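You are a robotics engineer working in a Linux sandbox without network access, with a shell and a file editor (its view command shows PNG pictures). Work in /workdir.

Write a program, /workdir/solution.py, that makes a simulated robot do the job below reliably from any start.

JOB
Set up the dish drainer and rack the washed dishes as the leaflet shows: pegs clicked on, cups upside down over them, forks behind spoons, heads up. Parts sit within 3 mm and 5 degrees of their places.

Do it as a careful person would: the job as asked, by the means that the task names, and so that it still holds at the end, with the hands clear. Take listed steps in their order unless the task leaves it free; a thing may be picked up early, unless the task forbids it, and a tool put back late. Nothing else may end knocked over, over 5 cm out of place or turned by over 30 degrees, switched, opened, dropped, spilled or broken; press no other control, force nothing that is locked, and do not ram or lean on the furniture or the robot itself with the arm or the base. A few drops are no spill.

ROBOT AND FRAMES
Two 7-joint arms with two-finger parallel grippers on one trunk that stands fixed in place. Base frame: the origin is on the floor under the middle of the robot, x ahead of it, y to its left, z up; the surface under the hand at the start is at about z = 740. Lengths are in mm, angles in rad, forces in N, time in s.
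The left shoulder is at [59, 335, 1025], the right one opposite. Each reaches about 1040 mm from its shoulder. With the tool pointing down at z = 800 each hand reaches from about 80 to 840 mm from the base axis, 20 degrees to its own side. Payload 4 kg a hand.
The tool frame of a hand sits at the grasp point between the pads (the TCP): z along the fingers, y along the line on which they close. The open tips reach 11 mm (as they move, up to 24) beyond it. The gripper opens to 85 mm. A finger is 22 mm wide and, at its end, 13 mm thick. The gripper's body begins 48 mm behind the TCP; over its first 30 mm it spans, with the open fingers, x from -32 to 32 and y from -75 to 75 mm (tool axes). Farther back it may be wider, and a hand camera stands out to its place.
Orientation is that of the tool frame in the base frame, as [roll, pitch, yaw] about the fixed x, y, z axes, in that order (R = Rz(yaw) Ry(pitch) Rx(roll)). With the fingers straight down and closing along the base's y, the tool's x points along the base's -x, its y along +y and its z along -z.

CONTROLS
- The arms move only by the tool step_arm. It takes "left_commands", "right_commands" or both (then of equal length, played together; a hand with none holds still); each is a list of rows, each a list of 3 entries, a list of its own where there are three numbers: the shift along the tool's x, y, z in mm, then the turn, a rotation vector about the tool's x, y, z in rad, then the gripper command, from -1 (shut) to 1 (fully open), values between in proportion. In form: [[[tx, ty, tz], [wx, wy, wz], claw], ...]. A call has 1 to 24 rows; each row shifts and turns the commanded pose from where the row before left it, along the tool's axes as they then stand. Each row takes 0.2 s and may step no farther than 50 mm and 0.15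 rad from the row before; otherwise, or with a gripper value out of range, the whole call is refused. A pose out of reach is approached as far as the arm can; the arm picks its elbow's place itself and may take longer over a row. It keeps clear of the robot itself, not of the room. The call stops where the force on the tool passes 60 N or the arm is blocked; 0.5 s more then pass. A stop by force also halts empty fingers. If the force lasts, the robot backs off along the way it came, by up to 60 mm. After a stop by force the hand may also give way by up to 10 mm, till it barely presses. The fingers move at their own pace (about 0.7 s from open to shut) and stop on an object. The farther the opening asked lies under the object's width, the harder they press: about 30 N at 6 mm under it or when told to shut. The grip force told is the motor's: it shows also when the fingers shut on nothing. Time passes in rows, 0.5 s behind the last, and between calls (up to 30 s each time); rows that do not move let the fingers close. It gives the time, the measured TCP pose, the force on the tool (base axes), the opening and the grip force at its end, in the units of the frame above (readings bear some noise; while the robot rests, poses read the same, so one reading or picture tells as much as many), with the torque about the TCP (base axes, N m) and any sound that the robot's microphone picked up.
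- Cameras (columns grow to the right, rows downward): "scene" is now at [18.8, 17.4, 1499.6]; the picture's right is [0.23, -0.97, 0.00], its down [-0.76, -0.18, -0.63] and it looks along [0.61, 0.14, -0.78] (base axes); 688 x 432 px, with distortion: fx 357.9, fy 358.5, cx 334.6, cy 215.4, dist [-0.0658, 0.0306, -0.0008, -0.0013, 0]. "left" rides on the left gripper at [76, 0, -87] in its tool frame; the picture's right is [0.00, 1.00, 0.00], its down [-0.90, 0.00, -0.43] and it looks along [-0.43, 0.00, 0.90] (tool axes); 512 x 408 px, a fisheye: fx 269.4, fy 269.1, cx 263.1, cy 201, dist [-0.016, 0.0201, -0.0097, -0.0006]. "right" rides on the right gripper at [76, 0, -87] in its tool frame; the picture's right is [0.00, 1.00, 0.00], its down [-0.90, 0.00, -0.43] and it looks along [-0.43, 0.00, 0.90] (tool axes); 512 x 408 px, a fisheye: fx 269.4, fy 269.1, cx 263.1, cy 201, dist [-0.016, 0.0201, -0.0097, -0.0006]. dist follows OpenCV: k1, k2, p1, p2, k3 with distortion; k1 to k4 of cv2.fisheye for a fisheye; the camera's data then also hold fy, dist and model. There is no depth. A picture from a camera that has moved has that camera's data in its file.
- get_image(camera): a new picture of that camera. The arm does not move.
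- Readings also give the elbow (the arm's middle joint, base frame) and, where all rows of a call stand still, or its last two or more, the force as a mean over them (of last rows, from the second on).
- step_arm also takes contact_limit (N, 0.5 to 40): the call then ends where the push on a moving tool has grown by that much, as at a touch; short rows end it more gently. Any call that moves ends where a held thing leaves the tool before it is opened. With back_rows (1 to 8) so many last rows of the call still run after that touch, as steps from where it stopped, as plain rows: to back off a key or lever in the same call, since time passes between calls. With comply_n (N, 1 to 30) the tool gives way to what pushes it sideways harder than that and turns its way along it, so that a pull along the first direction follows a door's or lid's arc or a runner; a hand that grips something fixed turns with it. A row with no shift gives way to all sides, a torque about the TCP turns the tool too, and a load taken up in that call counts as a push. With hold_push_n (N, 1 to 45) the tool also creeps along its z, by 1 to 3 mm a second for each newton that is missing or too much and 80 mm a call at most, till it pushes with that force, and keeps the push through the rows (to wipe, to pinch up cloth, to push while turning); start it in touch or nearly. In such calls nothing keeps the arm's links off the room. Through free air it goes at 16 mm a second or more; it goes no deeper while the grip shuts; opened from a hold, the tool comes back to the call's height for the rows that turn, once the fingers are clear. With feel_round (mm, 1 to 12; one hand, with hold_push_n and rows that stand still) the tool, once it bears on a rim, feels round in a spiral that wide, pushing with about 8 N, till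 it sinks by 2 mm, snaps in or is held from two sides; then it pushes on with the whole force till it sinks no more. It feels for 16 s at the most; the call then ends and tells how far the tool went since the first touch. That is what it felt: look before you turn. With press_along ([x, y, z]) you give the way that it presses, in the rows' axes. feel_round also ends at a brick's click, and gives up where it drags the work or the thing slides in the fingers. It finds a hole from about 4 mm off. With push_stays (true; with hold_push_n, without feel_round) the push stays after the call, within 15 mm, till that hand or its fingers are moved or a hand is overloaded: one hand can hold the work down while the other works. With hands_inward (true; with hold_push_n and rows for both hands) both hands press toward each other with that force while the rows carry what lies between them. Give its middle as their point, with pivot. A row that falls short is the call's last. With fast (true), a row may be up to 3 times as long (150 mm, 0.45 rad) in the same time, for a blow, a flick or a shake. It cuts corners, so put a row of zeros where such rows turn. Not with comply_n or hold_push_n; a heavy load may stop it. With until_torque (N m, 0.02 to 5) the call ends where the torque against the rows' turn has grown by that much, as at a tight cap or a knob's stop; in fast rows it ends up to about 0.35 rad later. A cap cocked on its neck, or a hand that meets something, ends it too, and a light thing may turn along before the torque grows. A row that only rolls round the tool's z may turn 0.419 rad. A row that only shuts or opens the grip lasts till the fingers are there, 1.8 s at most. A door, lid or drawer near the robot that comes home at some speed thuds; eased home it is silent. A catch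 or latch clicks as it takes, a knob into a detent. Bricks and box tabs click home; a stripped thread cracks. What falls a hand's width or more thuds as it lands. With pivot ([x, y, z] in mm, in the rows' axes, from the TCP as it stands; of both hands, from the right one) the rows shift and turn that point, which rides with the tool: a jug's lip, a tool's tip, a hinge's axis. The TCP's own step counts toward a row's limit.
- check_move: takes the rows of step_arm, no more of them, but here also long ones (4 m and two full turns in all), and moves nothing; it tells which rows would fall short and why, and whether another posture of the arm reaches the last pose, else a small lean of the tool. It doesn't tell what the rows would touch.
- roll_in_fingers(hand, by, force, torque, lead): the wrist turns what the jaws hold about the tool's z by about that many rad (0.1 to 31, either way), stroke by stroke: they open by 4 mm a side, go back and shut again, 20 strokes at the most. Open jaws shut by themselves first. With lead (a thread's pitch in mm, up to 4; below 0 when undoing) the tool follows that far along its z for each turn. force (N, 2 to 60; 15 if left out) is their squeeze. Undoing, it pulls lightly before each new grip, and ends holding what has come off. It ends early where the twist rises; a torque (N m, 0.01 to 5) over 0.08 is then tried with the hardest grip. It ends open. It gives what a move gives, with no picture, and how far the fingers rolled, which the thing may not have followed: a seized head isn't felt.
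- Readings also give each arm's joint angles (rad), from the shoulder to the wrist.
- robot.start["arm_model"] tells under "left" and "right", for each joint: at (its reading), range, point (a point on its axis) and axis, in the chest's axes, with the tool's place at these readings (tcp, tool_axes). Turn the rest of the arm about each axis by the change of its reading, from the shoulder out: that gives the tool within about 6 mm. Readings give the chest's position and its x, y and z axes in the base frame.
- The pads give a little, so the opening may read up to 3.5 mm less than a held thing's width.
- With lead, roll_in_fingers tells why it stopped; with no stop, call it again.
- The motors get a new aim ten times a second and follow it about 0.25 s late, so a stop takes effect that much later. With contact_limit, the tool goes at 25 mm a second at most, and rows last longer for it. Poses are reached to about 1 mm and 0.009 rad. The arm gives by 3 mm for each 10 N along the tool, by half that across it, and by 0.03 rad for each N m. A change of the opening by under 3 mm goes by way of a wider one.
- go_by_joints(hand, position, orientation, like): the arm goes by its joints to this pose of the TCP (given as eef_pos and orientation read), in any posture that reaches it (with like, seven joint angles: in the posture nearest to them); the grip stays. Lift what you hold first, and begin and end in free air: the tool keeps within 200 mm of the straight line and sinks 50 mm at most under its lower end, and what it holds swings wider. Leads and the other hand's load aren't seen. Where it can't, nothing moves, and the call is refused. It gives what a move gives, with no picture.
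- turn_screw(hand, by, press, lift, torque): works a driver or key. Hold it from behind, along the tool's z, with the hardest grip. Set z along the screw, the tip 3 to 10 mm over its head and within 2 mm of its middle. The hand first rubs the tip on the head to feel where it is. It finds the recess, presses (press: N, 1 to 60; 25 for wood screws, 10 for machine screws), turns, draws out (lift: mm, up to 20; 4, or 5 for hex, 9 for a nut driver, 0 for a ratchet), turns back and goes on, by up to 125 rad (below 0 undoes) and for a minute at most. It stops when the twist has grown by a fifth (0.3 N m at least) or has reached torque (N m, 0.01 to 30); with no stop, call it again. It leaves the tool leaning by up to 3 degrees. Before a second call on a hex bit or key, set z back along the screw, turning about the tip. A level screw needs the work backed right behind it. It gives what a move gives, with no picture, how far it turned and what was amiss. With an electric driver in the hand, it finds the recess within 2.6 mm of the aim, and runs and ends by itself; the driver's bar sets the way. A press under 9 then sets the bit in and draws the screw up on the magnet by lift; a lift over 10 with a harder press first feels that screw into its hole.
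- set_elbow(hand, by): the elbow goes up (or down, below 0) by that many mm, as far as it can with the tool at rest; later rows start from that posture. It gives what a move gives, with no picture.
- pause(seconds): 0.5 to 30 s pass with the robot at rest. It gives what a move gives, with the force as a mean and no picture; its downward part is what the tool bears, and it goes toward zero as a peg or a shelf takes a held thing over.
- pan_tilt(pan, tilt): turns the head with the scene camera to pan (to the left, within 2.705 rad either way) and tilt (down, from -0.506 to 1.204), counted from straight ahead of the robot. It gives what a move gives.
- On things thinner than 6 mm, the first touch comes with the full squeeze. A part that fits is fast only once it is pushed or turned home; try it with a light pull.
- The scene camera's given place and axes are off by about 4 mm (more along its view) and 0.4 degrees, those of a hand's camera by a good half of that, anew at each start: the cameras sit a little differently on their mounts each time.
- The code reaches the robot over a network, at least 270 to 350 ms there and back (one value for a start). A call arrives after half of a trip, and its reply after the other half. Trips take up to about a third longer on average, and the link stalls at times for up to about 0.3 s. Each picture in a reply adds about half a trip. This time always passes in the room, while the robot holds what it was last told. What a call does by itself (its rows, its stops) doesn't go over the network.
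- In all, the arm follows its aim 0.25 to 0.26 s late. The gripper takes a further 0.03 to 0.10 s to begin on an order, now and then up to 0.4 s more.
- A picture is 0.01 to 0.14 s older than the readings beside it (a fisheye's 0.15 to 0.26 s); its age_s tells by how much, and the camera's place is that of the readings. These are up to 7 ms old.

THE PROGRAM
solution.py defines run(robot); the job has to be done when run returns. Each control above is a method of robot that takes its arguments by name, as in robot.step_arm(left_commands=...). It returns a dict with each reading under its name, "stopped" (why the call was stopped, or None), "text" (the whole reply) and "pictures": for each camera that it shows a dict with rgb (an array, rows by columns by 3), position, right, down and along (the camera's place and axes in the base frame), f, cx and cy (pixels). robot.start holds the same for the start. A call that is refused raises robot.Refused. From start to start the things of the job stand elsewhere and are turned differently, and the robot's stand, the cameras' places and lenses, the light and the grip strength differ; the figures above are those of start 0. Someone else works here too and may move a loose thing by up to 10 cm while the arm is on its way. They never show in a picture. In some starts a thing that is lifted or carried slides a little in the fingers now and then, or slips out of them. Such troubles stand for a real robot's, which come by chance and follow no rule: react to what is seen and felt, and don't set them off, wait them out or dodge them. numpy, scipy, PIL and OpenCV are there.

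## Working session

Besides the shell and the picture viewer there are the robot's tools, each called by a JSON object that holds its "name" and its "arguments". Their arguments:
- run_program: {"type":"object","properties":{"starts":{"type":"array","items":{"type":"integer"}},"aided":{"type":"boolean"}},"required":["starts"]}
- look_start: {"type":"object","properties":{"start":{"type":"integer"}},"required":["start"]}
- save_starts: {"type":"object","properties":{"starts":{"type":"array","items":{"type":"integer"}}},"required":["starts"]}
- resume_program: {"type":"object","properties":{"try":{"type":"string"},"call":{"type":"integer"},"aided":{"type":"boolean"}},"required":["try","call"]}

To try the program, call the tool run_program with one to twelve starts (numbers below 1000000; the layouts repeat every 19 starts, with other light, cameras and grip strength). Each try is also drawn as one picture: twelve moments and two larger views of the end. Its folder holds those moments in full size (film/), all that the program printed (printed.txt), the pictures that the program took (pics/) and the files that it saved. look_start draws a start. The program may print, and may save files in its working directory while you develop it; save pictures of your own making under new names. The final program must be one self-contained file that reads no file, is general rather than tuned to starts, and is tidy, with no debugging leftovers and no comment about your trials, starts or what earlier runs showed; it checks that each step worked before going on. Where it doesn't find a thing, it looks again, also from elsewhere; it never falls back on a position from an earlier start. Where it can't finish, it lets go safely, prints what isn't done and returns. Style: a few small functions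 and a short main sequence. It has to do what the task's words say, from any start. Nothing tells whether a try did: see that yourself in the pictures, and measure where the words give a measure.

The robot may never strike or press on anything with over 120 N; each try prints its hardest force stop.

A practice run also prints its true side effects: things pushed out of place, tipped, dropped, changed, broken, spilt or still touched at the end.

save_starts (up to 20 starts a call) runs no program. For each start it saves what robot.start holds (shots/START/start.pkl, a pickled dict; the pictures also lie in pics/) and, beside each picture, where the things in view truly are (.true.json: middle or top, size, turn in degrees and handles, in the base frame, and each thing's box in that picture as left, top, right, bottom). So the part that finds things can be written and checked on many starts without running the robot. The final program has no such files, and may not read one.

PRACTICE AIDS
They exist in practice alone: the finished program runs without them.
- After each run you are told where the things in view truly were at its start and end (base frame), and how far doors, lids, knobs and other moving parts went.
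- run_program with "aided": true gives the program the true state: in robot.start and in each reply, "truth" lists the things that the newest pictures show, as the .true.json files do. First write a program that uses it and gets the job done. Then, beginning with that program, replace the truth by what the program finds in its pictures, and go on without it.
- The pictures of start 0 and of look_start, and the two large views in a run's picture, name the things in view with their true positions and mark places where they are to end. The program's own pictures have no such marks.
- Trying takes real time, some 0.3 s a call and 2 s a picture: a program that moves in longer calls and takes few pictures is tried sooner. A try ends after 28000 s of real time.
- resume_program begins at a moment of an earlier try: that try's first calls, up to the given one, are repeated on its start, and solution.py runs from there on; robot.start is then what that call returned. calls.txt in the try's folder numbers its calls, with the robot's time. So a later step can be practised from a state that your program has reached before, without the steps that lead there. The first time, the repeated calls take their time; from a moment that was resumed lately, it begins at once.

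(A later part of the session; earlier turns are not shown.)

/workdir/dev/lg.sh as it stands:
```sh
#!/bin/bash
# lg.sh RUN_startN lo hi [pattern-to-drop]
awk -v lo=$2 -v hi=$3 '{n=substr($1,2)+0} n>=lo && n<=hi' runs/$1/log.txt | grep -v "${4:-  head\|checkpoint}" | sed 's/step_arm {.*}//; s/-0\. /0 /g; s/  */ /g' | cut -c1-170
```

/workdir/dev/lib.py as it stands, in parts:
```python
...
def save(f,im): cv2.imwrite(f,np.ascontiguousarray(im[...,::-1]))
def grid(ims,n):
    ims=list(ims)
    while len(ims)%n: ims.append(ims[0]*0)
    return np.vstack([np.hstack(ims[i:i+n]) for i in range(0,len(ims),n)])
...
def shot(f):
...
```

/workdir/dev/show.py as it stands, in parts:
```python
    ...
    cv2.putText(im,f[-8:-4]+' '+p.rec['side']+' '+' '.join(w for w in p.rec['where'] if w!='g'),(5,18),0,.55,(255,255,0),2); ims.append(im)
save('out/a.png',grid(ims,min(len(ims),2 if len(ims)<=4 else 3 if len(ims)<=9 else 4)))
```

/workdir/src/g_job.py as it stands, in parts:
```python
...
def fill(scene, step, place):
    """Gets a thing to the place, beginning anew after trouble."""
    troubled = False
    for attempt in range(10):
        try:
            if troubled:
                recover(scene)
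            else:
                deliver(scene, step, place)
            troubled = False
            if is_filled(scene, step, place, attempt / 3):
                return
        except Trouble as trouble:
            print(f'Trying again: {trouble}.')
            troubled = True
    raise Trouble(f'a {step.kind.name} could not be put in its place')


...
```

```bash
cd /workdir; awk 'NR%40==0' /tmp/mem.log | cut -c1-70 | tail -22; sort -k4 -n /tmp/mem.log | tail -1; for s in 10 11 12 13 14 15; do echo == $s; grep "DROP\|FALLEN\|!!\|STOP" runs/031_start$s/log.txt | sed 's/ fit ((.*//; s/Trying again: //' | grep -v "dropped on purpose" | cut -c1-130 | awk '{k=$0; sub(/^\[[^]]*\]/,"",k); if(k!=p) print; p=k}' | head -45; done
```

```text
21:53:55 Mem: 3987 1382 2399 13 436 2604 3.17
22:00:38 Mem: 3987 1405 2368 13 445 2581 2.30
22:07:20 Mem: 3987 1440 2382 13 397 2547 2.90
22:14:02 Mem: 3987 1506 2317 13 398 2481 2.08
22:20:45 Mem: 3987 1520 2299 13 402 2466 2.48
22:27:26 Mem: 3987 1114 2769 13 339 2873 1.49
22:34:08 Mem: 3987 1086 2891 13 245 2901 1.45
22:40:49 Mem: 3987 741 3261 13 216 3245 0.90
22:47:30 Mem: 3987 717 3291 13 204 3269 1.18
22:54:12 Mem: 3987 702 3316 13 185 3284 0.66
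23:00:53 Mem: 3987 709 3313 13 177 3278 1.44
23:07:35 Mem: 3987 705 3312 13 186 3281 0.55
23:14:16 Mem: 3987 710 3308 13 183 3276 0.40
23:20:58 Mem: 3987 556 3461 13 186 3430 0.16
23:27:39 Mem: 3987 352 3672 13 173 3635 0.34
22:20:55 Mem: 3987 1699 2118 13 404 2287 2.33
== 10
[56 191s] DROP plate rack@[446. 120. 871.] tilt 21
[71 230s] FALLEN plate rack near [446. 120. 871.] -> None 37s
[86 360s] FALLEN plate rack near [508. 143. 740.] -> None 27s
[93 405s] FALLEN plate rack near [778. 136. 740.] -> None 25s
[99 441s] FALLEN plate rack near [515. 413. 740.] -> None 22s
[105 485s] FALLEN plate rack near [785. 406. 740.] -> None 15s
[112 527s] FALLEN plate rack near [ 501. -117.  740.] -> None 31s
[120 575s] FALLEN plate rack near [ 771. -124.  740.] -> None 10s
[126 604s] FALLEN plate rack near [ 494. -387.  740.] -> None 14s
[134 649s] FALLEN plate rack near [ 764. -394.  740.] -> None 15s
[134 649s] !! there is no plate rack that can be brought to its place.
[155 781s] FALLEN plate rack near [508. 143. 740.] -> None 15s
[162 823s] FALLEN plate rack near [778. 136. 740.] -> None 9s
[168 852s] FALLEN plate rack near [515. 413. 740.] -> None 24s
[174 893s] FALLEN plate rack near [785. 406. 740.] -> None 13s
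[181 935s] FALLEN plate rack near [ 501. -117.  740.] -> None 17s
[189 980s] FALLEN plate rack near [ 771. -124.  740.] -> None 10s
[195 1014s] FALLEN plate rack near [ 494. -387.  740.] -> None 20s
[203 1064s] FALLEN plate rack near [ 764. -394.  740.] -> None 24s
[203 1064s] !! there is no plate rack that can be brought to its place.
[224 1200s] FALLEN plate rack near [508. 143. 740.] -> None 21s
[231 1243s] FALLEN plate rack near [778. 136. 740.] -> None 14s
[237 1277s] FALLEN plate rack near [515. 413. 740.] -> None 33s
[243 1321s] FALLEN plate rack near [785. 406. 740.] -> None 13s
[250 1363s] FALLEN plate rack near [ 501. -117.  740.] -> None 18s
[258 1413s] FALLEN plate rack near [ 771. -124.  740.] -> None 14s
[264 1448s] FALLEN plate rack near [ 494. -387.  740.] -> None 18s
[272 1498s] FALLEN plate rack near [ 764. -394.  740.] -> None 10s
[272 1498s] !! there is no plate rack that can be brought to its place.
[293 1625s] FALLEN plate rack near [508. 143. 740.] -> None 17s
[300 1669s] FALLEN plate rack near [778. 136. 740.] -> None 14s
[306 1704s] FALLEN plate rack near [515. 413. 740.] -> None 12s
[312 1745s] FALLEN plate rack near [785. 406. 740.] -> None 8s
[319 1782s] FALLEN plate rack near [ 501. -117.  740.] -> None 16s
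[327 1829s] FALLEN plate rack near [ 771. -124.  740.] -> None 9s
[333 1862s] FALLEN plate rack near [ 494. -387.  740.] -> None 15s
[341 1911s] FALLEN plate rack near [ 764. -394.  740.] -> None 14s
[341 1911s] !! there is no plate rack that can be brought to its place.
[356 2015s] !! FAILED a plate rack could not be put in its place
[367 2053s]    STOP right at [ 907.7 -369.6  840. ] rel [ 4.3 -0.9 -5.7  0.6  0.3  0.2] F [1.  0.  0.9] open 54.4
[367 2053s] !! the fingers met something on their way to the cutlery holder.
[384 2102s] FALLEN cutlery holder near [ 929. -369.  779.] -> None 9s
[409 2234s] DROP cutlery holder@[ 920. -340.  881.] tilt 7
[427 2285s] FALLEN cutlery holder near [ 921. -340.  881.] -> ('cutlery holder@[ 824. -341.  769.]', 'up', [1.0, 0.01, 0.0]) 10s
[436 2368s] !! there is no cutlery holder that can be brought to its place.
== 11
[56 193s] DROP plate rack@[500.  88. 868.] tilt 22
[71 234s] FALLEN plate rack near [500.  89. 868.] -> ('plate rack@[463.  36. 778.]', 'up', [0.0, 0.0, 1.0]) 36s
[77 270s] FALLEN peg near [498.  10. 770.] -> ('peg@[517. -13. 748.]', 'up', [-1.0, 0.0, -0.09]) 18s
[77 270s] FALLEN peg near [498.  10. 770.] -> None 10s
[84 319s] FALLEN peg near [430. -27. 770.] -> None 12s
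[159 535s] DROP cutlery holder@[ 839. -254.  879.] tilt 5
[175 583s] FALLEN cutlery holder near [ 839. -254.  879.] -> ('cutlery holder@[ 762. -274.  770.]', 'up', [1.0, -0.0, 0.02]) 12s
[188 647s] FALLEN peg near [ 667. -570.  748.] -> None 9s
[200 699s] !! there is no cutlery holder that can be brought to its place.
[249 896s] FALLEN peg near [ 675. -570.  748.] -> None 5s
[268 979s] !! there is no cutlery holder that can be brought to its place.
[290 1057s] FALLEN peg near [ 676. -570.  748.] -> None 9s
[306 1143s] !! there is no cutlery holder that can be brought to its place.
[328 1224s] FALLEN peg near [ 671. -570.  748.] -> None 18s
[347 1308s] !! FAILED a cutlery holder could not be put in its place
[370 1383s] DROP peg@[511. -44. 872.] tilt 24
[386 1427s] FALLEN peg near [511. -44. 872.] -> ('peg@[451. -26. 748.]', 'up', [-1.0, 0.0, -0.09]) 14s
[386 1427s] FALLEN peg near [511. -44. 872.] -> None 11s
[400 1504s] FALLEN peg near [ 671. -570.  748.] -> None 9s
[570 1836s]    STOP right at [610.9 115.8 800.7] rel [-1.6 -0.7 -0.9  0.2 -0.4  0.3] F [-0.1 -0.2 -0.5] open 0.1
[570 1836s] !! the right hand was stopped on its way.
[585 1876s] FALLEN peg near [616. 143. 790.] -> ('peg@[620. 178. 766.]', 'up', [-0.97, 0.0, 0.25]) 9s
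[585 1876s] FALLEN peg near [616. 143. 790.] -> None 12s
[599 1959s] FALLEN peg near [ 669. -570.  748.] -> None 10s
[642 2114s] !! the peg does not sit in the fingers as it should.
[667 2174s] FALLEN peg near [495.  22. 773.] -> ('peg@[495.  21. 770.]', 'up', [0.0, 0.0, 1.0]) 9s
[667 2174s] FALLEN peg near [495.  22. 773.] -> None 9s
[681 2250s] FALLEN peg near [ 673. -570.  748.] -> None 5s
[760 2459s] DROP peg@[ 519. -145.  872.] tilt 22
[775 2502s] FALLEN peg near [ 519. -145.  872.] -> ('peg@[ 543. -161.  748.]', 'up', [-1.0, 0.0, -0.09]) 12s
[775 2502s] FALLEN peg near [ 519. -145.  872.] -> None 10s
[783 2548s] FALLEN peg near [ 541. -143.  770.] -> None 10s
[794 2602s] FALLEN peg near [ 672. -570.  748.] -> None 9s
[812 2694s] FALLEN peg near [772. -26. 748.] -> None 7s
[817 2726s] !! there is no peg that can be brought to its place.
[837 2829s] FALLEN peg near [ 676. -570.  748.] -> None 8s
[850 2900s] !! there is no peg that can be brought to its place.
[862 2991s] !! things have changed round the peg.
[874 3033s] FALLEN peg near [ 526. -158.  770.] -> None 9s
[890 3111s] FALLEN peg near [ 674. -570.  748.] -> None 9s
[907 3192s] !! there is no peg that can be brought to its place.
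[922 3266s] FALLEN peg near [ 541. -143.  770.] -> None 6s
[933 3316s] FALLEN peg near [ 675. -570.  748.] -> None 10s
[955 3412s] !! FAILED a peg could not be put in its place
[976 3461s] DROP plate@[486. 305. 855.] tilt 14
== 12
[51 184s] DROP plate rack@[451. 104. 875.] tilt 13
[66 227s] FALLEN plate rack near [450. 104. 875.] -> ('plate rack@[422.  97. 789.]', 'up', [0.31, 0.0, 0.95]) 42s
[113 360s] DROP cutlery holder@[ 651. -218.  881.] tilt 18
[128 404s] FALLEN cutlery holder near [ 651. -218.  881.] -> ('cutlery holder@[ 647. -208.  779.]', 'up', [0.0, 0.0, 1.0]) 20s
[169 513s] DROP peg@[365.  32. 871.] tilt 15
[184 554s] FALLEN peg near [365.  32. 871.] -> ('peg@[360.  25. 770.]', 'up', [0.0, 0.0, 1.0]) 15s
[237 668s] DROP peg@[467. -44. 871.] tilt 19
[252 711s] FALLEN peg near [467. -44. 871.] -> ('peg@[424. -12. 748.]', 'up', [-1.0, 0.0, -0.09]) 23s
[349 945s] DROP plate@[404. 325. 841.] tilt 22
[365 986s] FALLEN plate near [409. 302. 873.] -> ('plate@[410. 308. 751.]', 'up', [0.0, 0.0, 1.0]) 9s
[409 1100s] DROP fork@[ 444. -281.  839.] tilt 22
[424 1145s] FALLEN fork near [ 444. -281.  839.] -> None 21s
[470 1268s] DROP spoon@[ 434. -357.  848.] tilt 6
[485 1311s] FALLEN fork near [ 435. -357.  848.] -> None 28s
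[497 1358s] !! the fingers missed the spoon.
[512 1402s] FALLEN fork near [ 441. -360.  758.] -> None 15s
[525 1452s] !! the fingers missed the spoon.
[540 1496s] FALLEN fork near [ 440. -360.  758.] -> None 17s
[547 1531s] !! things have changed round the spoon.
[561 1576s] FALLEN fork near [ 434. -360.  758.] -> None 24s
[568 1611s] !! things have changed round the spoon.
[582 1656s] FALLEN fork near [ 434. -360.  758.] -> ('spoon@[ 431. -360.  754.]', 'up', [-0.99, 0.0, -0.17]) 16s
[582 1656s] !! FAILED a spoon could not be put in its place
[601 1716s] DROP cup@[ 608. -317.  877.] tilt 19
[616 1758s] FALLEN cup near [ 608. -318.  877.] -> ('cup@[ 590. -316.  776.]', 'up', [0.0, 0.0, -1.0]) 6s
[659 1852s] DROP cup@[ 543. -282.  878.] tilt 16
[674 1897s] FALLEN cup near [ 543. -282.  878.] -> ('cup@[ 621. -248.  765.]', 'up', [-1.0, 0.0, 0.09]) 11s
== 13
[55 190s] DROP plate rack@[413. 172. 879.] tilt 1
[70 231s] FALLEN plate rack near [412. 172. 879.] -> ('plate rack@[447. 159. 778.]', 'up', [0.0, 0.0, 1.0]) 42s
[117 362s] DROP cutlery holder@[ 754. -181.  882.] tilt 6
[132 410s] FALLEN cutlery holder near [ 754. -181.  882.] -> ('cutlery holder@[ 754. -183.  780.]', 'up', [-0.01, -0.0, -1.0]) 14s
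[132 410s] !! there is no cutlery holder that can be brought to its place.
[153 487s] !! FAILED a cutlery holder could not be put in its place
[172 532s] DROP peg@[458.  76. 871.] tilt 17
[187 571s] FALLEN peg near [458.  76. 871.] -> ('peg@[464.  81. 770.]', 'up', [0.0, 0.0, 1.0]) 13s
[240 670s] DROP peg@[466.  28. 871.] tilt 17
[255 709s] FALLEN peg near [466.  28. 871.] -> ('peg@[500.  70. 763.]', 'up', [-0.92, -0.0, -0.38]) 11s
[305 819s] DROP plate@[649. 338. 863.] tilt 5
[321 861s] FALLEN plate near [632. 366. 887.] -> ('plate@[644. 353. 751.]', 'up', [0.0, 0.0, 1.0]) 9s
[369 966s] DROP cup@[ 733. -318.  884.] tilt 38
[384 1021s] FALLEN cup near [ 733. -318.  884.] -> ('cup@[ 802. -262.  765.]', 'up', [-1.0, 0.0, 0.09]) 10s
[429 1142s] DROP cup@[ 598. -306.  882.] tilt 35
[444 1198s] FALLEN cup near [ 599. -306.  882.] -> ('cup@[ 601. -297.  776.]', 'up', [0.0, 0.0, 1.0]) 9s
== 14
[53 176s] DROP plate rack@[523. 167. 874.] tilt 7
[68 216s] FALLEN plate rack near [523. 167. 874.] -> ('plate rack@[478. 162. 778.]', 'up', [0.0, 0.0, 1.0]) 24s
[112 329s] DROP cutlery holder@[ 807. -237.  883.] tilt 44
[127 375s] FALLEN cutlery holder near [ 807. -237.  883.] -> ('cutlery holder@[ 808. -338.  769.]', 'up', [-1.0, -0.01, 0.01]) 15s
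[127 375s] !! there is no cutlery holder that can be brought to its place.
[148 446s] !! FAILED a cutlery holder could not be put in its place
[166 493s] DROP peg@[506.  72. 871.] tilt 2
[181 534s] FALLEN peg near [506.  73. 871.] -> ('peg@[477.  53. 748.]', 'up', [-1.0, 0.0, -0.09]) 11s
[236 660s] DROP peg@[543.  -8. 870.] tilt 19
[251 702s] FALLEN peg near [543.  -8. 870.] -> ('peg@[536. -75. 748.]', 'up', [-1.0, 0.0, -0.09]) 10s
[304 834s] !! the peg is not in its place.
[316 871s] FALLEN peg near [612. 128. 777.] -> None 9s
[328 931s] FALLEN peg near [808. -44. 748.] -> None 16s
[341 995s] FALLEN peg near [806.  69. 748.] -> ('peg@[611. 127. 780.]', 'up', [-0.04, 0.0, 1.0]) 5s
[357 1031s] DROP plate@[528. 471. 830.] tilt 22
[374 1074s] FALLEN plate near [539. 457. 865.] -> ('plate@[544. 452. 753.]', 'up', [-0.09, -0.0, 1.0]) 11s
[421 1183s] DROP cup@[ 642. -263.  879.] tilt 16
[436 1228s] FALLEN cup near [ 643. -263.  879.] -> ('cup@[ 770. -248.  765.]', 'up', [-1.0, 0.0, 0.09]) 18s
[482 1330s] DROP cup@[ 683. -142.  886.] tilt 53
[497 1390s] FALLEN cup near [ 683. -141.  885.] -> ('cup@[ 680. -132.  776.]', 'up', [0.0, 0.0, 1.0]) 20s
== 15
[57 197s] DROP plate rack@[366. 146. 878.] tilt 4
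[72 238s] FALLEN plate rack near [366. 146. 878.] -> ('plate rack@[393. 126. 778.]', 'up', [0.0, 0.0, 1.0]) 39s
[118 356s] DROP cutlery holder@[ 690. -266.  881.] tilt 24
[133 398s] FALLEN cutlery holder near [ 690. -265.  881.] -> ('cutlery holder@[ 689. -262.  779.]', 'up', [0.0, 0.0, 1.0]) 18s
[175 498s] DROP peg@[385.  33. 869.] tilt 5
[190 537s] FALLEN peg near [385.  33. 869.] -> ('peg@[411.  -8. 748.]', 'up', [-1.0, 0.0, -0.09]) 10s
[296 790s]    STOP left at [578.3 394.1 892.3] rel [ 22.1 -44.9 -27.3 -21.    6.1   7.1] F [ 1.3 -1.8  0.8] open 0.0
[296 790s] DROP plate@[596. 321. 858.] tilt 23
[312 831s] FALLEN plate near [589. 353. 881.] -> ('plate@[588. 364. 751.]', 'up', [0.0, 0.0, 1.0]) 17s
[359 940s] DROP fork@[ 411. -294.  846.] tilt 5
[374 983s] FALLEN fork near [ 411. -293.  846.] -> ('fork@[ 435. -268.  757.]', 'up', [-1.0, -0.0, -0.08]) 21s
[421 1104s] DROP spoon@[ 407. -364.  850.] tilt 11
[436 1146s] FALLEN fork near [ 406. -364.  850.] -> ('spoon@[ 405. -371.  754.]', 'up', [-0.98, -0.0, -0.19]) 23s
[486 1281s] DROP cup@[ 679. -371.  884.] tilt 48
[502 1326s] FALLEN cup near [ 679. -371.  883.] -> ('cup@[ 678. -373.  776.]', 'up', [0.0, 0.0, -1.0]) 10s
[546 1417s] DROP cup@[ 556. -291.  879.] tilt 24
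[561 1460s] FALLEN cup near [ 556. -291.  879.] -> ('cup@[ 557. -322.  765.]', 'up', [-1.0, 0.0, 0.09]) 8s
```

```bash
cd /workdir && for f in $(ls runs/*/log.txt runs/0[01]*/printed.txt runs/02[0-3]*/printed.txt 2>/dev/null); do grep -H -A3 "left the tool" $f | grep "left the tool\|CLEAR" | grep -v '!!' | sed 's/stopped (.*hand): the held thing//; s/runs\///; s/\/[a-z]*.txt//; s/  */ /g' | cut -c1-170; done; grep -h "load" runs/030*/log.txt runs/027*/log.txt runs/029_start3/log.txt runs/024*/log.txt | awk '{s=$0; sub(/.*load \[/,"",s); sub(/\].*/,"",s); n=split(s,a," "); m=0; for(i=1;i<=n;i++){v=a[i]<0?-a[i]:a[i]; if(v>m)m=v}; if(m>4) print}' | sed 's/  */ /g' | head -30
```

```text
021_start0:[306 737s] ~ step_arm {} stopped in row 5 (left hand): the held thing left the tool [] (([-136.6, 289. , 25.7]), ([-0.5, 0.5, -0.4]))
021_start0-[306 737s] CLEAR [('plate', 0.0, ([578. , 572.6, 909.3])), (None, 85.3, ([ 200.2, -560.5, 1080.2]))]
021_start3:[245 646s] ~ go_by_joints {} left the tool ['heard: thud']
021_start3-[245 646s] CLEAR [('peg', 0.0, ([432.6, 19.1, 888.3])), (None, 68.7, ([ 200., -560., 1080.]))]
021_start7:[61 212s] ~ step_arm {} stopped in row 3 (left hand): the held thing left the tool []
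021_start7-[61 212s] CLEAR [('plate rack', 0.1, ([340.3, 116.3, 901. ])), (None, 85.1, ([ 200. , -560.1, 1080.3]))]
023_start4:[300 875s] ~ step_arm {} stopped in row 1 (right hand): the held thing left the tool []
023_start4:[324 938s] ~ step_arm {} stopped in row 4 (right hand): the held thing left the tool []
024_start5:[405 1006s] ~ step_arm {} stopped in row 1 (right hand): the held thing left the tool [] (([-375.5, 523.6, 222.3]), ([-0.5, 0.2, 0.3]))
024_start5:[517 1286s] ~ step_arm {} stopped in row 1 (right hand): the held thing left the tool [] (([-352.7, 523.4, 228.8]), ([ 0.3, -0.7, 0.6]))
027_start0:[184 465s] ~ step_arm {} stopped in row 3 (left hand): the held thing left the tool [] (([ -1.2, -81.5, 64.9]), ([-1.1, 0.4, -0.4]))
027_start0-[184 465s] CLEAR [('peg', 0.0, ([670.1, 234. , 860.3])), (None, 85.3, ([ 200. , -560.1, 1079.7]))]
030_start22:[106 313s] ~ go_by_joints {} left the tool ['heard: thud']
030_start22-[106 313s] CLEAR [('peg', 0.1, ([525.4, 259.8, 890. ])), (None, 68.2, ([ 200.2, -560. , 1080. ]))]
030_start22:[561 1312s] ~ go_by_joints {} left the tool []
030_start22-[561 1312s] CLEAR [(None, 12.1, ([ 200.4, 560.5, 1079.6])), ('cup', 0.0, ([ 583.9, -215.4, 944.2]))]
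030_start4:[423 1022s] ~ go_by_joints {} left the tool []
030_start4-[423 1022s] CLEAR [(None, 12.1, ([ 200.1, 559.8, 1079.9])), ('fork', 0.0, ([ 470.4, -319.1, 879.4]))]
031_start11:[570 1836s] ~ step_arm {} stopped in row 2 (right hand): the held thing left the tool [] (([-2.5, -1.4, 11.7]), ([-0.1, -0.2, -0.5]))
031_start11-[570 1836s] CLEAR [(None, 84.8, ([ 200.1, 560. , 1080.2])), ('peg', 0.1, ([610.9, 115.8, 800.7]))]
031_start15:[296 790s] ~ step_arm {} stopped in row 1 (left hand): the held thing left the tool [] (([ 91.6, 349. , 104.8]), ([ 1.3, -1.8, 0.8]))
[394 939s] load [-1.2 0.1 1. -0. 5. 0. ] match 0.82 view 0.50 open 11.7
[663 1594s] load [-1. 0. 5.1 0. 1.5 0. ] match 0.75 view 0.98 open 49.5
[337 802s] load [2.1 0.8 4.3 3.1 0. 1.6] match 0.91 view 0.77 open 5.2
[451 1058s] load [ 4.3 0.1 -1.6 0. -0.2 0. ] match 0.77 view 0.64 open 11.6
[298 715s] load [ 0.3 -0.1 1.5 -10.5 0. -0. ] match 0.92 view 0.64 open 3.9
[302 729s] load [ 0.4 -0. 4.8 -1.5 0. 0. ] match 0.66 view 0.64 open 3.9
[327 780s] load [ -0.4 -0. -1.4 -10.6 0. -0. ] match 0.82 view 0.65 open 4.7
[354 845s] load [ -1.1 -0.1 -8.7 -10.7 0. -0. ] match 0.56 view 0.66 open 4.8
[358 861s] load [ 5.5 -0.1 3.1 -0.4 -0. 0. ] match 0.87 view 0.67 open 5.3
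[381 914s] load [ 0. 0. -3. -10.8 -0. 0. ] match 0.71 view 0.65 open 4.5
[668 1570s] load [-0.7 -0. 4.8 0. 0.1 0. ] match 0.75 view 0.98 open 49.5
[149 389s] load [ -2.1 0.1 0.5 0. -10.6 -0. ] match 0.76 view 0.21 open 14.9
[153 401s] load [ 2.8 0. -1.5 -0. 10.2 -0. ] match 0.93 view 0.30 open 14.9
[215 537s] load [ -1.6 0.1 -0.6 0. -10.5 -0. ] match 0.91 view 0.21 open 14.9
[258 604s] load [ 0.7 -0. -7.4 0. -0. 0. ] match 0.64 view 0.19 open 14.4
[264 623s] load [-0.6 0.1 -6. 10.8 0. 0. ] match 0.54 view 0.62 open 4.9
[292 682s] load [-0.8 0. 0.5 10.6 0. 0. ] match 0.58 view 0.62 open 4.7
[322 752s] load [ 0.5 0.1 8.2 10.3 -0. -0. ] match 0.81 view 0.66 open 4.5
[351 818s] load [ 0.4 0.2 -13.7 12.2 0. 0. ] match 0.61 view 0.63 open 4.8
[430 994s] load [-3.7 0. 10.2 19.2 -0. -0. ] match 0.43 view 0.59 open 4.9
[226 587s] load [0. 0.1 8.3 9.3 0. 0. ] match 0.87 view 0.62 open 3.9
[255 653s] load [-0.3 0.2 -7.2 11.6 0. 0. ] match 0.73 view 0.64 open 4.7
[286 719s] load [ 0. 0.1 -8.9 10.4 0. 0. ] match 0.63 view 0.62 open 3.8
[313 778s] load [-2.6 0.1 -4.7 11.2 0. 0. ] match 0.41 view 0.62 open 4.8
[317 793s] load [ 0.5 -0.1 8.5 -1. -0. -0. ] match 0.68 view 0.61 open 4.8
[374 934s] load [-3.7 -0. 6.6 0. -1.5 0. ] match 0.79 view 0.71 open 11.6
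[541 1356s] load [ 3.4 -0. -2.1 0. -6.4 0.1] match 0.72 view 0.68 open 12.3
```

```bash
cd /workdir && python - <<'E'
import sys; sys.path.insert(0,'dev')
from lib import *
ims=[]
for r,cs in (('031_start13',(128,130,132)),('031_start14',(123,125,127)),('031_start12',(420,422,424))):
    for c in cs:
        p=shot(f'runs/{r}/p{c:04d}.pkl'); im=p.data['rgb'].copy(); cv2.putText(im,f'{r[4:]} {c}',(5,18),0,.55,(255,255,0),2); ims.append(im)
save('out/a.png',grid(ims,3))
E
```

```text
(no output)
```

View /workdir/out/a.png

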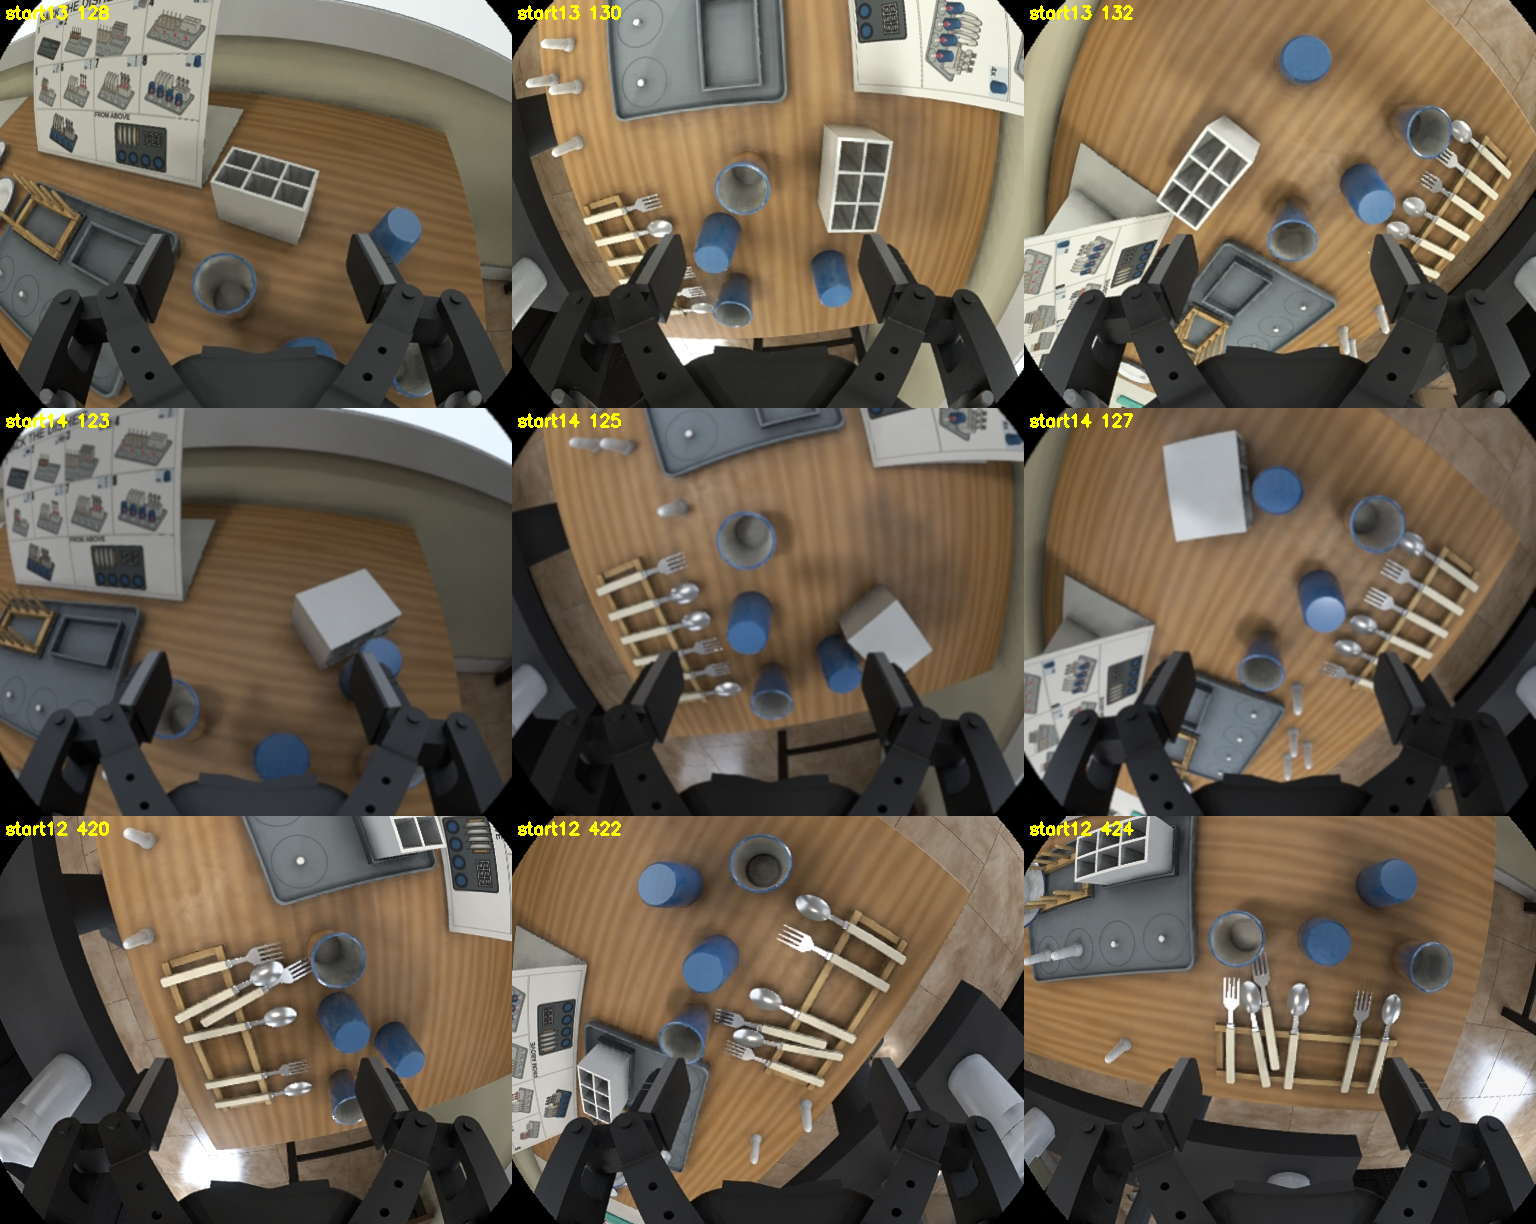

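```bash
cd /workdir && cat dev/ff.py; cat /tmp/ffall.sh; ls runs/031_start12/ff* runs/031_start15/ff*; dev/lg.sh 031_start12 400 585 | grep -v "host\|load"
```

```text
from lib import *
import _main as M, os
def case(f):
    d=load(f); run=os.path.dirname(f); pics=[shot(f'{run}/p{c:04d}.pkl') for c in d['calls']]
    kind=KINDS[d['kind']]; return pics,group_of(kind),d['point'],things_of(d['state'])
def crop(pic,im,s,point,half=110):
    u,v=(pic.project(point)*s).astype(int); h=int(half*s)
    return cv2.getRectSubPix(im,(2*h,2*h),(float(u),float(v)))
def run_case(f,show=True):
    pics,group,pt,things=case(f); t0=time.time(); fits=[]
    rf=M.refine
    def rec(*a):
        r=rf(*a); fits.append((r,a[1])); return r
    M.refine=rec; th=M.find_fallen(pics,group,pt,things); M.refine=rf
    order=sorted(range(len(fits)),key=lambda i:-fits[i][0].match)[:3]
    print(f[5:],group[0].name,'->',th and (th.kind.name,th.middle.round().tolist(),th.pose[2,:3].round(2).tolist()),' '.join(f'#{i}:{fits[i][0].match:.2f}/{fits[i][0].in_view:.2f}' for i in order),f'{time.time()-t0:.0f}s',flush=True)
    best=th or Thing(fits[order[0]][1],fits[order[0]][0].pose)
    c=best.middle if th else np.r_[pt[:2],TABLE+20]
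    ims=[cv2.resize(crop(p,overlay(p,[best],1.5,things,3),1.5,c,70 if th else 150),(200,200),interpolation=cv2.INTER_AREA) for p in pics]
    im=np.hstack(ims); cv2.putText(im,f[9:]+' '+('ok' if th else 'NONE'),(3,12),0,.45,(255,255,0)); return im
if __name__=='__main__':
    fs=sorted(glob.glob(sys.argv[1])); 
    if len(sys.argv)>3: fs=[f for f in fs if any(a in f for a in sys.argv[3:])]
    save(f'out/{sys.argv[2]}.png',grid([run_case(f) for f in fs],3 if len(fs)>4 else 1))
cd /workdir; python -c "import sys; sys.path.insert(0,'dev'); import lib"; (python dev/ff.py 'runs/023_start4/ff*' a $@ > /tmp/d1.txt 2>&1 & sleep 2; python dev/ff.py 'runs/023_start9/ff*' b $@ > /tmp/d2.txt 2>&1; wait); cat /tmp/d1.txt /tmp/d2.txt | cut -c5-
runs/031_start12/ff0066_22.pkl
runs/031_start12/ff0128_22.pkl
runs/031_start12/ff0184_22.pkl
runs/031_start12/ff0252_22.pkl
runs/031_start12/ff0365_22.pkl
runs/031_start12/ff0424_22.pkl
runs/031_start12/ff0485_22.pkl
runs/031_start12/ff0512_22.pkl
runs/031_start12/ff0540_22.pkl
runs/031_start12/ff0561_22.pkl
runs/031_start12/ff0582_22.pkl
runs/031_start12/ff0616_22.pkl
runs/031_start12/ff0674_22.pkl
runs/031_start15/ff0072_22.pkl
runs/031_start15/ff0133_22.pkl
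runs/031_start15/ff0190_22.pkl
runs/031_start15/ff0312_22.pkl
runs/031_start15/ff0374_22.pkl
runs/031_start15/ff0436_22.pkl
runs/031_start15/ff0502_22.pkl
runs/031_start15/ff0561_22.pkl
[405 1094s] closed 12.2 of 11.4 slide [ 0.1 0 0.7 0. -0.1 0 ] F [0.6 0.8 0.2]
[409 1100s] DROP fork@[ 444. -281. 839.] tilt 22
[412 1105s] !! Trying again: dropped on purpose. fit ((0.92), (0.64))
[412 1105s] CLEAR [(None, 12.2, ([ 199.9, 559.9, 1080.4])), ('fork', 0.0, ([ 457.8, -282.7, 866.7]))]
[418 1119s] review plate:- plate:- plate:- cup:- cup:- cup:- cup:- fork:- spoon:- spoon:- fork:- spoon:15.3 peg:- peg:-
[420 1128s] review cup:0.9 cup:1.0 cup:- fork:1.6 spoon:- spoon:- fork:- spoon:3.9 peg:0.9
[422 1138s] review cup:0.2 cup:1.1 cup:- fork:0.6 spoon:- spoon:- fork:- spoon:1.6! peg:1.1
[424 1145s] review cup:1.5 cup:0.7 cup:- fork:0.2 spoon:- spoon:- fork:- fork:1.5! peg:-
[424 1145s] FALLEN fork near [ 444. -281. 839.] -> None 21s
[426 1165s] review cup:1.0 cup:0.8 cup:0.9 cup:1.4 fork:0.5 spoon:0.5 spoon:- fork:- spoon:0.7 peg:- peg:- fork:8.9
[426 1165s] survey 23 81s
[426 1165s] PLAN fork@[ 411. -377. 758.] right grasp 0 cost 6.8 None 3s
[429 1175s] review fork:0.9 spoon:0.7 spoon:1.3 fork:8.3 spoon:1.1 cup:0.6 cup:- fork:2.1
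[431 1180s] review fork:0.7 spoon:- spoon:0.3 fork:8.2 spoon:- cup:- cup:- fork:1.8
[436 1191s] closed 12.1 of 11.4 slide [-0.1 0 0. 0 -0.1 0 ] F [-0.8 0. -0.1]
[451 1226s] seat True calls 4 to [-0.4 -0.5 3.6] 0.4deg F [0.3 0.2 0. ]
[455 1231s] place [0 0 0. 0.6 -6.4 0. ] match 0.77 view 0.44 dr [8.2 1.2 4.2]
[455 1231s] PLAN spoon@[ 412. -419. 758.] right grasp 0 cost 7.4 None 2s
[460 1249s] review spoon:0.4 spoon:0.8 cup:0.3 fork:1.0
[462 1253s] review spoon:0.7 spoon:0.3 cup:0.3 fork:4.6
[466 1262s] closed 11.9 of 11.4 slide [-0.2 0 0.3 0 0.1 0 ] F [0.5 0.7 0. ]
[470 1268s] DROP spoon@[ 434. -357. 848.] tilt 6
[471 1269s] ~ ['heard: thud'] (([-166.1, -328.1, 15. ]), ([ 0.2, -0.2, -0.1]))
[473 1273s] !! Trying again: dropped on purpose. fit ((0.75), (0.63))
[473 1273s] CLEAR [(None, 85.0, ([ 200. , 559.9, 1080.5])), ('spoon', 0.0, ([ 459.3, -357.2, 866.4]))]
[479 1286s] review plate:- plate:- plate:- cup:- cup:- cup:- cup:- fork:- spoon:- spoon:- peg:- peg:- fork:11.9
[481 1295s] review cup:0.4 cup:- cup:0.5 fork:2.2 spoon:- spoon:1.0 fork:10.9!
[483 1305s] review cup:1.2 cup:- cup:- fork:2.1! spoon:- spoon:2.6 spoon:3.8!
[485 1311s] review cup:0.3 cup:- cup:0.7 spoon:- spoon:- spoon:1.4 fork:18.7!
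[485 1311s] FALLEN fork near [ 435. -357. 848.] -> None 28s
[487 1332s] review cup:0.5 cup:- cup:0.2 cup:0.6 spoon:- spoon:0.7 spoon:1.0 peg:- peg:- spoon:0.6! spoon:12.3
[487 1332s] survey 23 88s
[487 1332s] PLAN spoon@[ 428. -361. 758.] right grasp 0 cost 5.6 None 1s
[490 1342s] review spoon:8.7 spoon:1.3 fork:6.6 spoon:1.2 cup:0.4 cup:- spoon:0.8!
[492 1347s] review spoon:4.0 spoon:- fork:2.6 spoon:- cup:0.9 cup:0.8 fork:1.8
[497 1358s] !! Trying again: the fingers missed the spoon. fit ((0.8), (0.94))
[497 1358s] CLEAR [(None, 85.0, ([ 200. , 559.9, 1080.5])), (None, 0.0, ([ 463.4, -358.2, 778.7]))]
[506 1377s] review plate:- plate:- plate:- cup:- cup:- cup:- cup:- fork:- spoon:- spoon:- peg:- peg:- fork:17.5!
[508 1386s] review cup:- cup:- cup:0.2 cup:0.2 fork:1.4 spoon:1.0 spoon:0.4 spoon:19.0!
[510 1396s] review cup:- cup:- cup:- cup:0.1 fork:5.8! spoon:0.8 spoon:1.5 fork:8.0
[512 1402s] review cup:- cup:- cup:0.8 cup:0.5 spoon:- spoon:0.9 spoon:1.6 fork:2.9
[512 1402s] FALLEN fork near [ 441. -360. 758.] -> None 15s
[514 1423s] review cup:- cup:- cup:0.5 cup:0.3 spoon:- spoon:0.5 spoon:0.9 peg:- peg:- fork:0.5 spoon:12.5
[514 1423s] survey 23 74s
[514 1423s] PLAN spoon@[ 428. -361. 758.] right grasp 0 cost 5.5 None 3s
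[517 1433s] review spoon:9.2 spoon:1.3 fork:4.1 spoon:0.5 cup:0.5 cup:0.2 spoon:5.4!
[519 1439s] review spoon:3.1 spoon:- fork:2.2 spoon:- cup:0.4 cup:0.7 fork:0.2
[525 1452s] !! Trying again: the fingers missed the spoon. fit ((0.79), (0.94))
[525 1452s] CLEAR [(None, 85.0, ([ 200. , 559.9, 1080.5])), (None, 0.0, ([ 462.7, -358.6, 778.5]))]
[534 1471s] review plate:- plate:- plate:- cup:- cup:- cup:- cup:- fork:- spoon:- spoon:- peg:- peg:- fork:14.0!
[536 1480s] review cup:- cup:- cup:0.5 cup:0.3 fork:0.9 spoon:1.4 spoon:1.0 spoon:6.9!
[538 1490s] review cup:- cup:- cup:- cup:0.5 fork:2.4 spoon:1.0 spoon:2.2! fork:6.1
[540 1496s] review cup:- cup:- cup:0.3 cup:0.1 fork:- spoon:0.5 fork:1.6! fork:3.9!
[540 1496s] FALLEN fork near [ 440. -360. 758.] -> None 17s
[542 1518s] review cup:- cup:- cup:0.3 cup:0.4 fork:- spoon:0.7 spoon:1.0 peg:- peg:- spoon:1.5! spoon:12.7
[542 1518s] survey 23 79s
[542 1518s] PLAN spoon@[ 428. -361. 758.] right grasp 0 cost 5.6 None 1s
[545 1527s] review spoon:8.3 spoon:1.0 fork:4.1 spoon:1.2 cup:0.3 cup:0.6 fork:2.2
[547 1531s] review spoon:1.9! spoon:- fork:5.0 spoon:- cup:0.3 cup:0.4 fork:1.2
[547 1531s] !! Trying again: things have changed round the spoon. fit ((0.8), (0.94))
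[547 1531s] CLEAR [(None, 85.0, ([ 200. , 559.9, 1080.5])), (None, 28.5, ([ 477.5, -356. , 819.7]))]
[555 1552s] review plate:- plate:- plate:- cup:- cup:- cup:- cup:- fork:- spoon:- spoon:- peg:- peg:- fork:14.8
[557 1560s] review cup:- cup:- cup:0.6 cup:0.4 fork:1.4 spoon:0.9 spoon:0.5 fork:8.2
[559 1570s] review cup:- cup:- cup:- cup:0.4 fork:1.6! spoon:0.4 spoon:2.5 fork:7.2
[561 1576s] review cup:- cup:- cup:0.1 cup:0.7 spoon:- spoon:0.4 spoon:2.1 fork:4.6
[561 1576s] FALLEN fork near [ 434. -360. 758.] -> None 24s
[563 1597s] review cup:- cup:- cup:0.4 cup:0.5 spoon:- spoon:0.3 spoon:1.5 peg:- peg:- fork:2.0 fork:12.4!
[563 1597s] survey 23 80s
[563 1597s] PLAN spoon@[ 428. -361. 758.] right grasp 0 cost 5.6 None 2s
[566 1607s] review spoon:8.5 spoon:0.8 fork:6.5 spoon:1.3 cup:0.1 cup:0.3 spoon:2.4!
[568 1611s] review spoon:1.9! spoon:- fork:3.3 spoon:- cup:0.2 cup:0.4 fork:0.2
[568 1611s] !! Trying again: things have changed round the spoon. fit ((0.8), (0.94))
[568 1611s] CLEAR [(None, 85.0, ([ 200. , 559.9, 1080.5])), (None, 28.0, ([ 477.5, -355.9, 820.6]))]
[576 1631s] review plate:- plate:- plate:- cup:- cup:- cup:- cup:- fork:- spoon:- spoon:- peg:- peg:- fork:14.2!
[578 1640s] review cup:- cup:- cup:0.9 cup:2.0 fork:2.5 spoon:1.9 spoon:1.6 spoon:7.5!
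[580 1650s] review cup:- cup:- cup:- cup:2.8 fork:1.8 spoon:1.4 spoon:1.4! fork:6.4
[582 1656s] review cup:- cup:- cup:1.0 cup:1.2 fork:- spoon:0.2 fork:1.4! fork:4.4!
[582 1656s] FALLEN fork near [ 434. -360. 758.] -> ('spoon@[ 431. -360. 754.]', 'up', [-0.99, 0.0, -0.17]) 16s
[582 1656s] survey 23 56s
[582 1656s] !! FAILED a spoon could not be put in its place
[582 1656s] CLEAR [(None, 85.0, ([ 200. , 559.9, 1080.5])), (None, 85.3, ([ 483.6, -366.4, 988.4]))]
```

```bash
cd /workdir && python -c "import sys; sys.path.insert(0,'dev'); import lib" && sed -i "s/(200,200),interp/(300,300),interp/; s/3 if len(fs)>4 else 1/2 if len(fs)>4 else 1/; s/70 if th else 150/80 if th else 110/" dev/ff.py && python dev/ff.py 'runs/031_start1[25]/ff*' a 2/ff0424 2/ff0485 2/ff0512 2/ff0540 2/ff0561 2/ff0582 5/ff0374 5/ff0436
```

```text
031_start12/ff0424_22.pkl fork -> None #36:0.55/0.40 #37:0.55/0.40 #38:0.50/0.44 15s
031_start12/ff0485_22.pkl fork -> None #28:0.56/0.72 #29:0.56/0.72 #8:0.50/0.73 19s
031_start12/ff0512_22.pkl fork -> None #34:0.45/0.99 #38:0.45/0.99 #39:0.45/0.99 17s
031_start12/ff0540_22.pkl fork -> None #37:0.49/0.97 #39:0.49/0.97 #36:0.49/0.97 17s
031_start12/ff0561_22.pkl fork -> None #28:0.51/0.72 #29:0.51/0.72 #37:0.49/0.97 15s
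031_start12/ff0582_22.pkl fork -> ('spoon', [431.0, -360.0, 754.0], [-0.99, 0.0, -0.17]) #38:0.81/0.96 #35:0.81/0.97 #7:0.81/0.96 17s
031_start15/ff0374_22.pkl fork -> ('fork', [435.0, -268.0, 757.0], [-1.0, -0.0, -0.08]) #36:0.64/0.94 #0:0.64/0.94 #25:0.63/0.94 20s
031_start15/ff0436_22.pkl fork -> ('spoon', [405.0, -371.0, 754.0], [-0.98, -0.0, -0.19]) #27:0.82/0.97 #5:0.82/0.97 #9:0.82/0.97 18s
```

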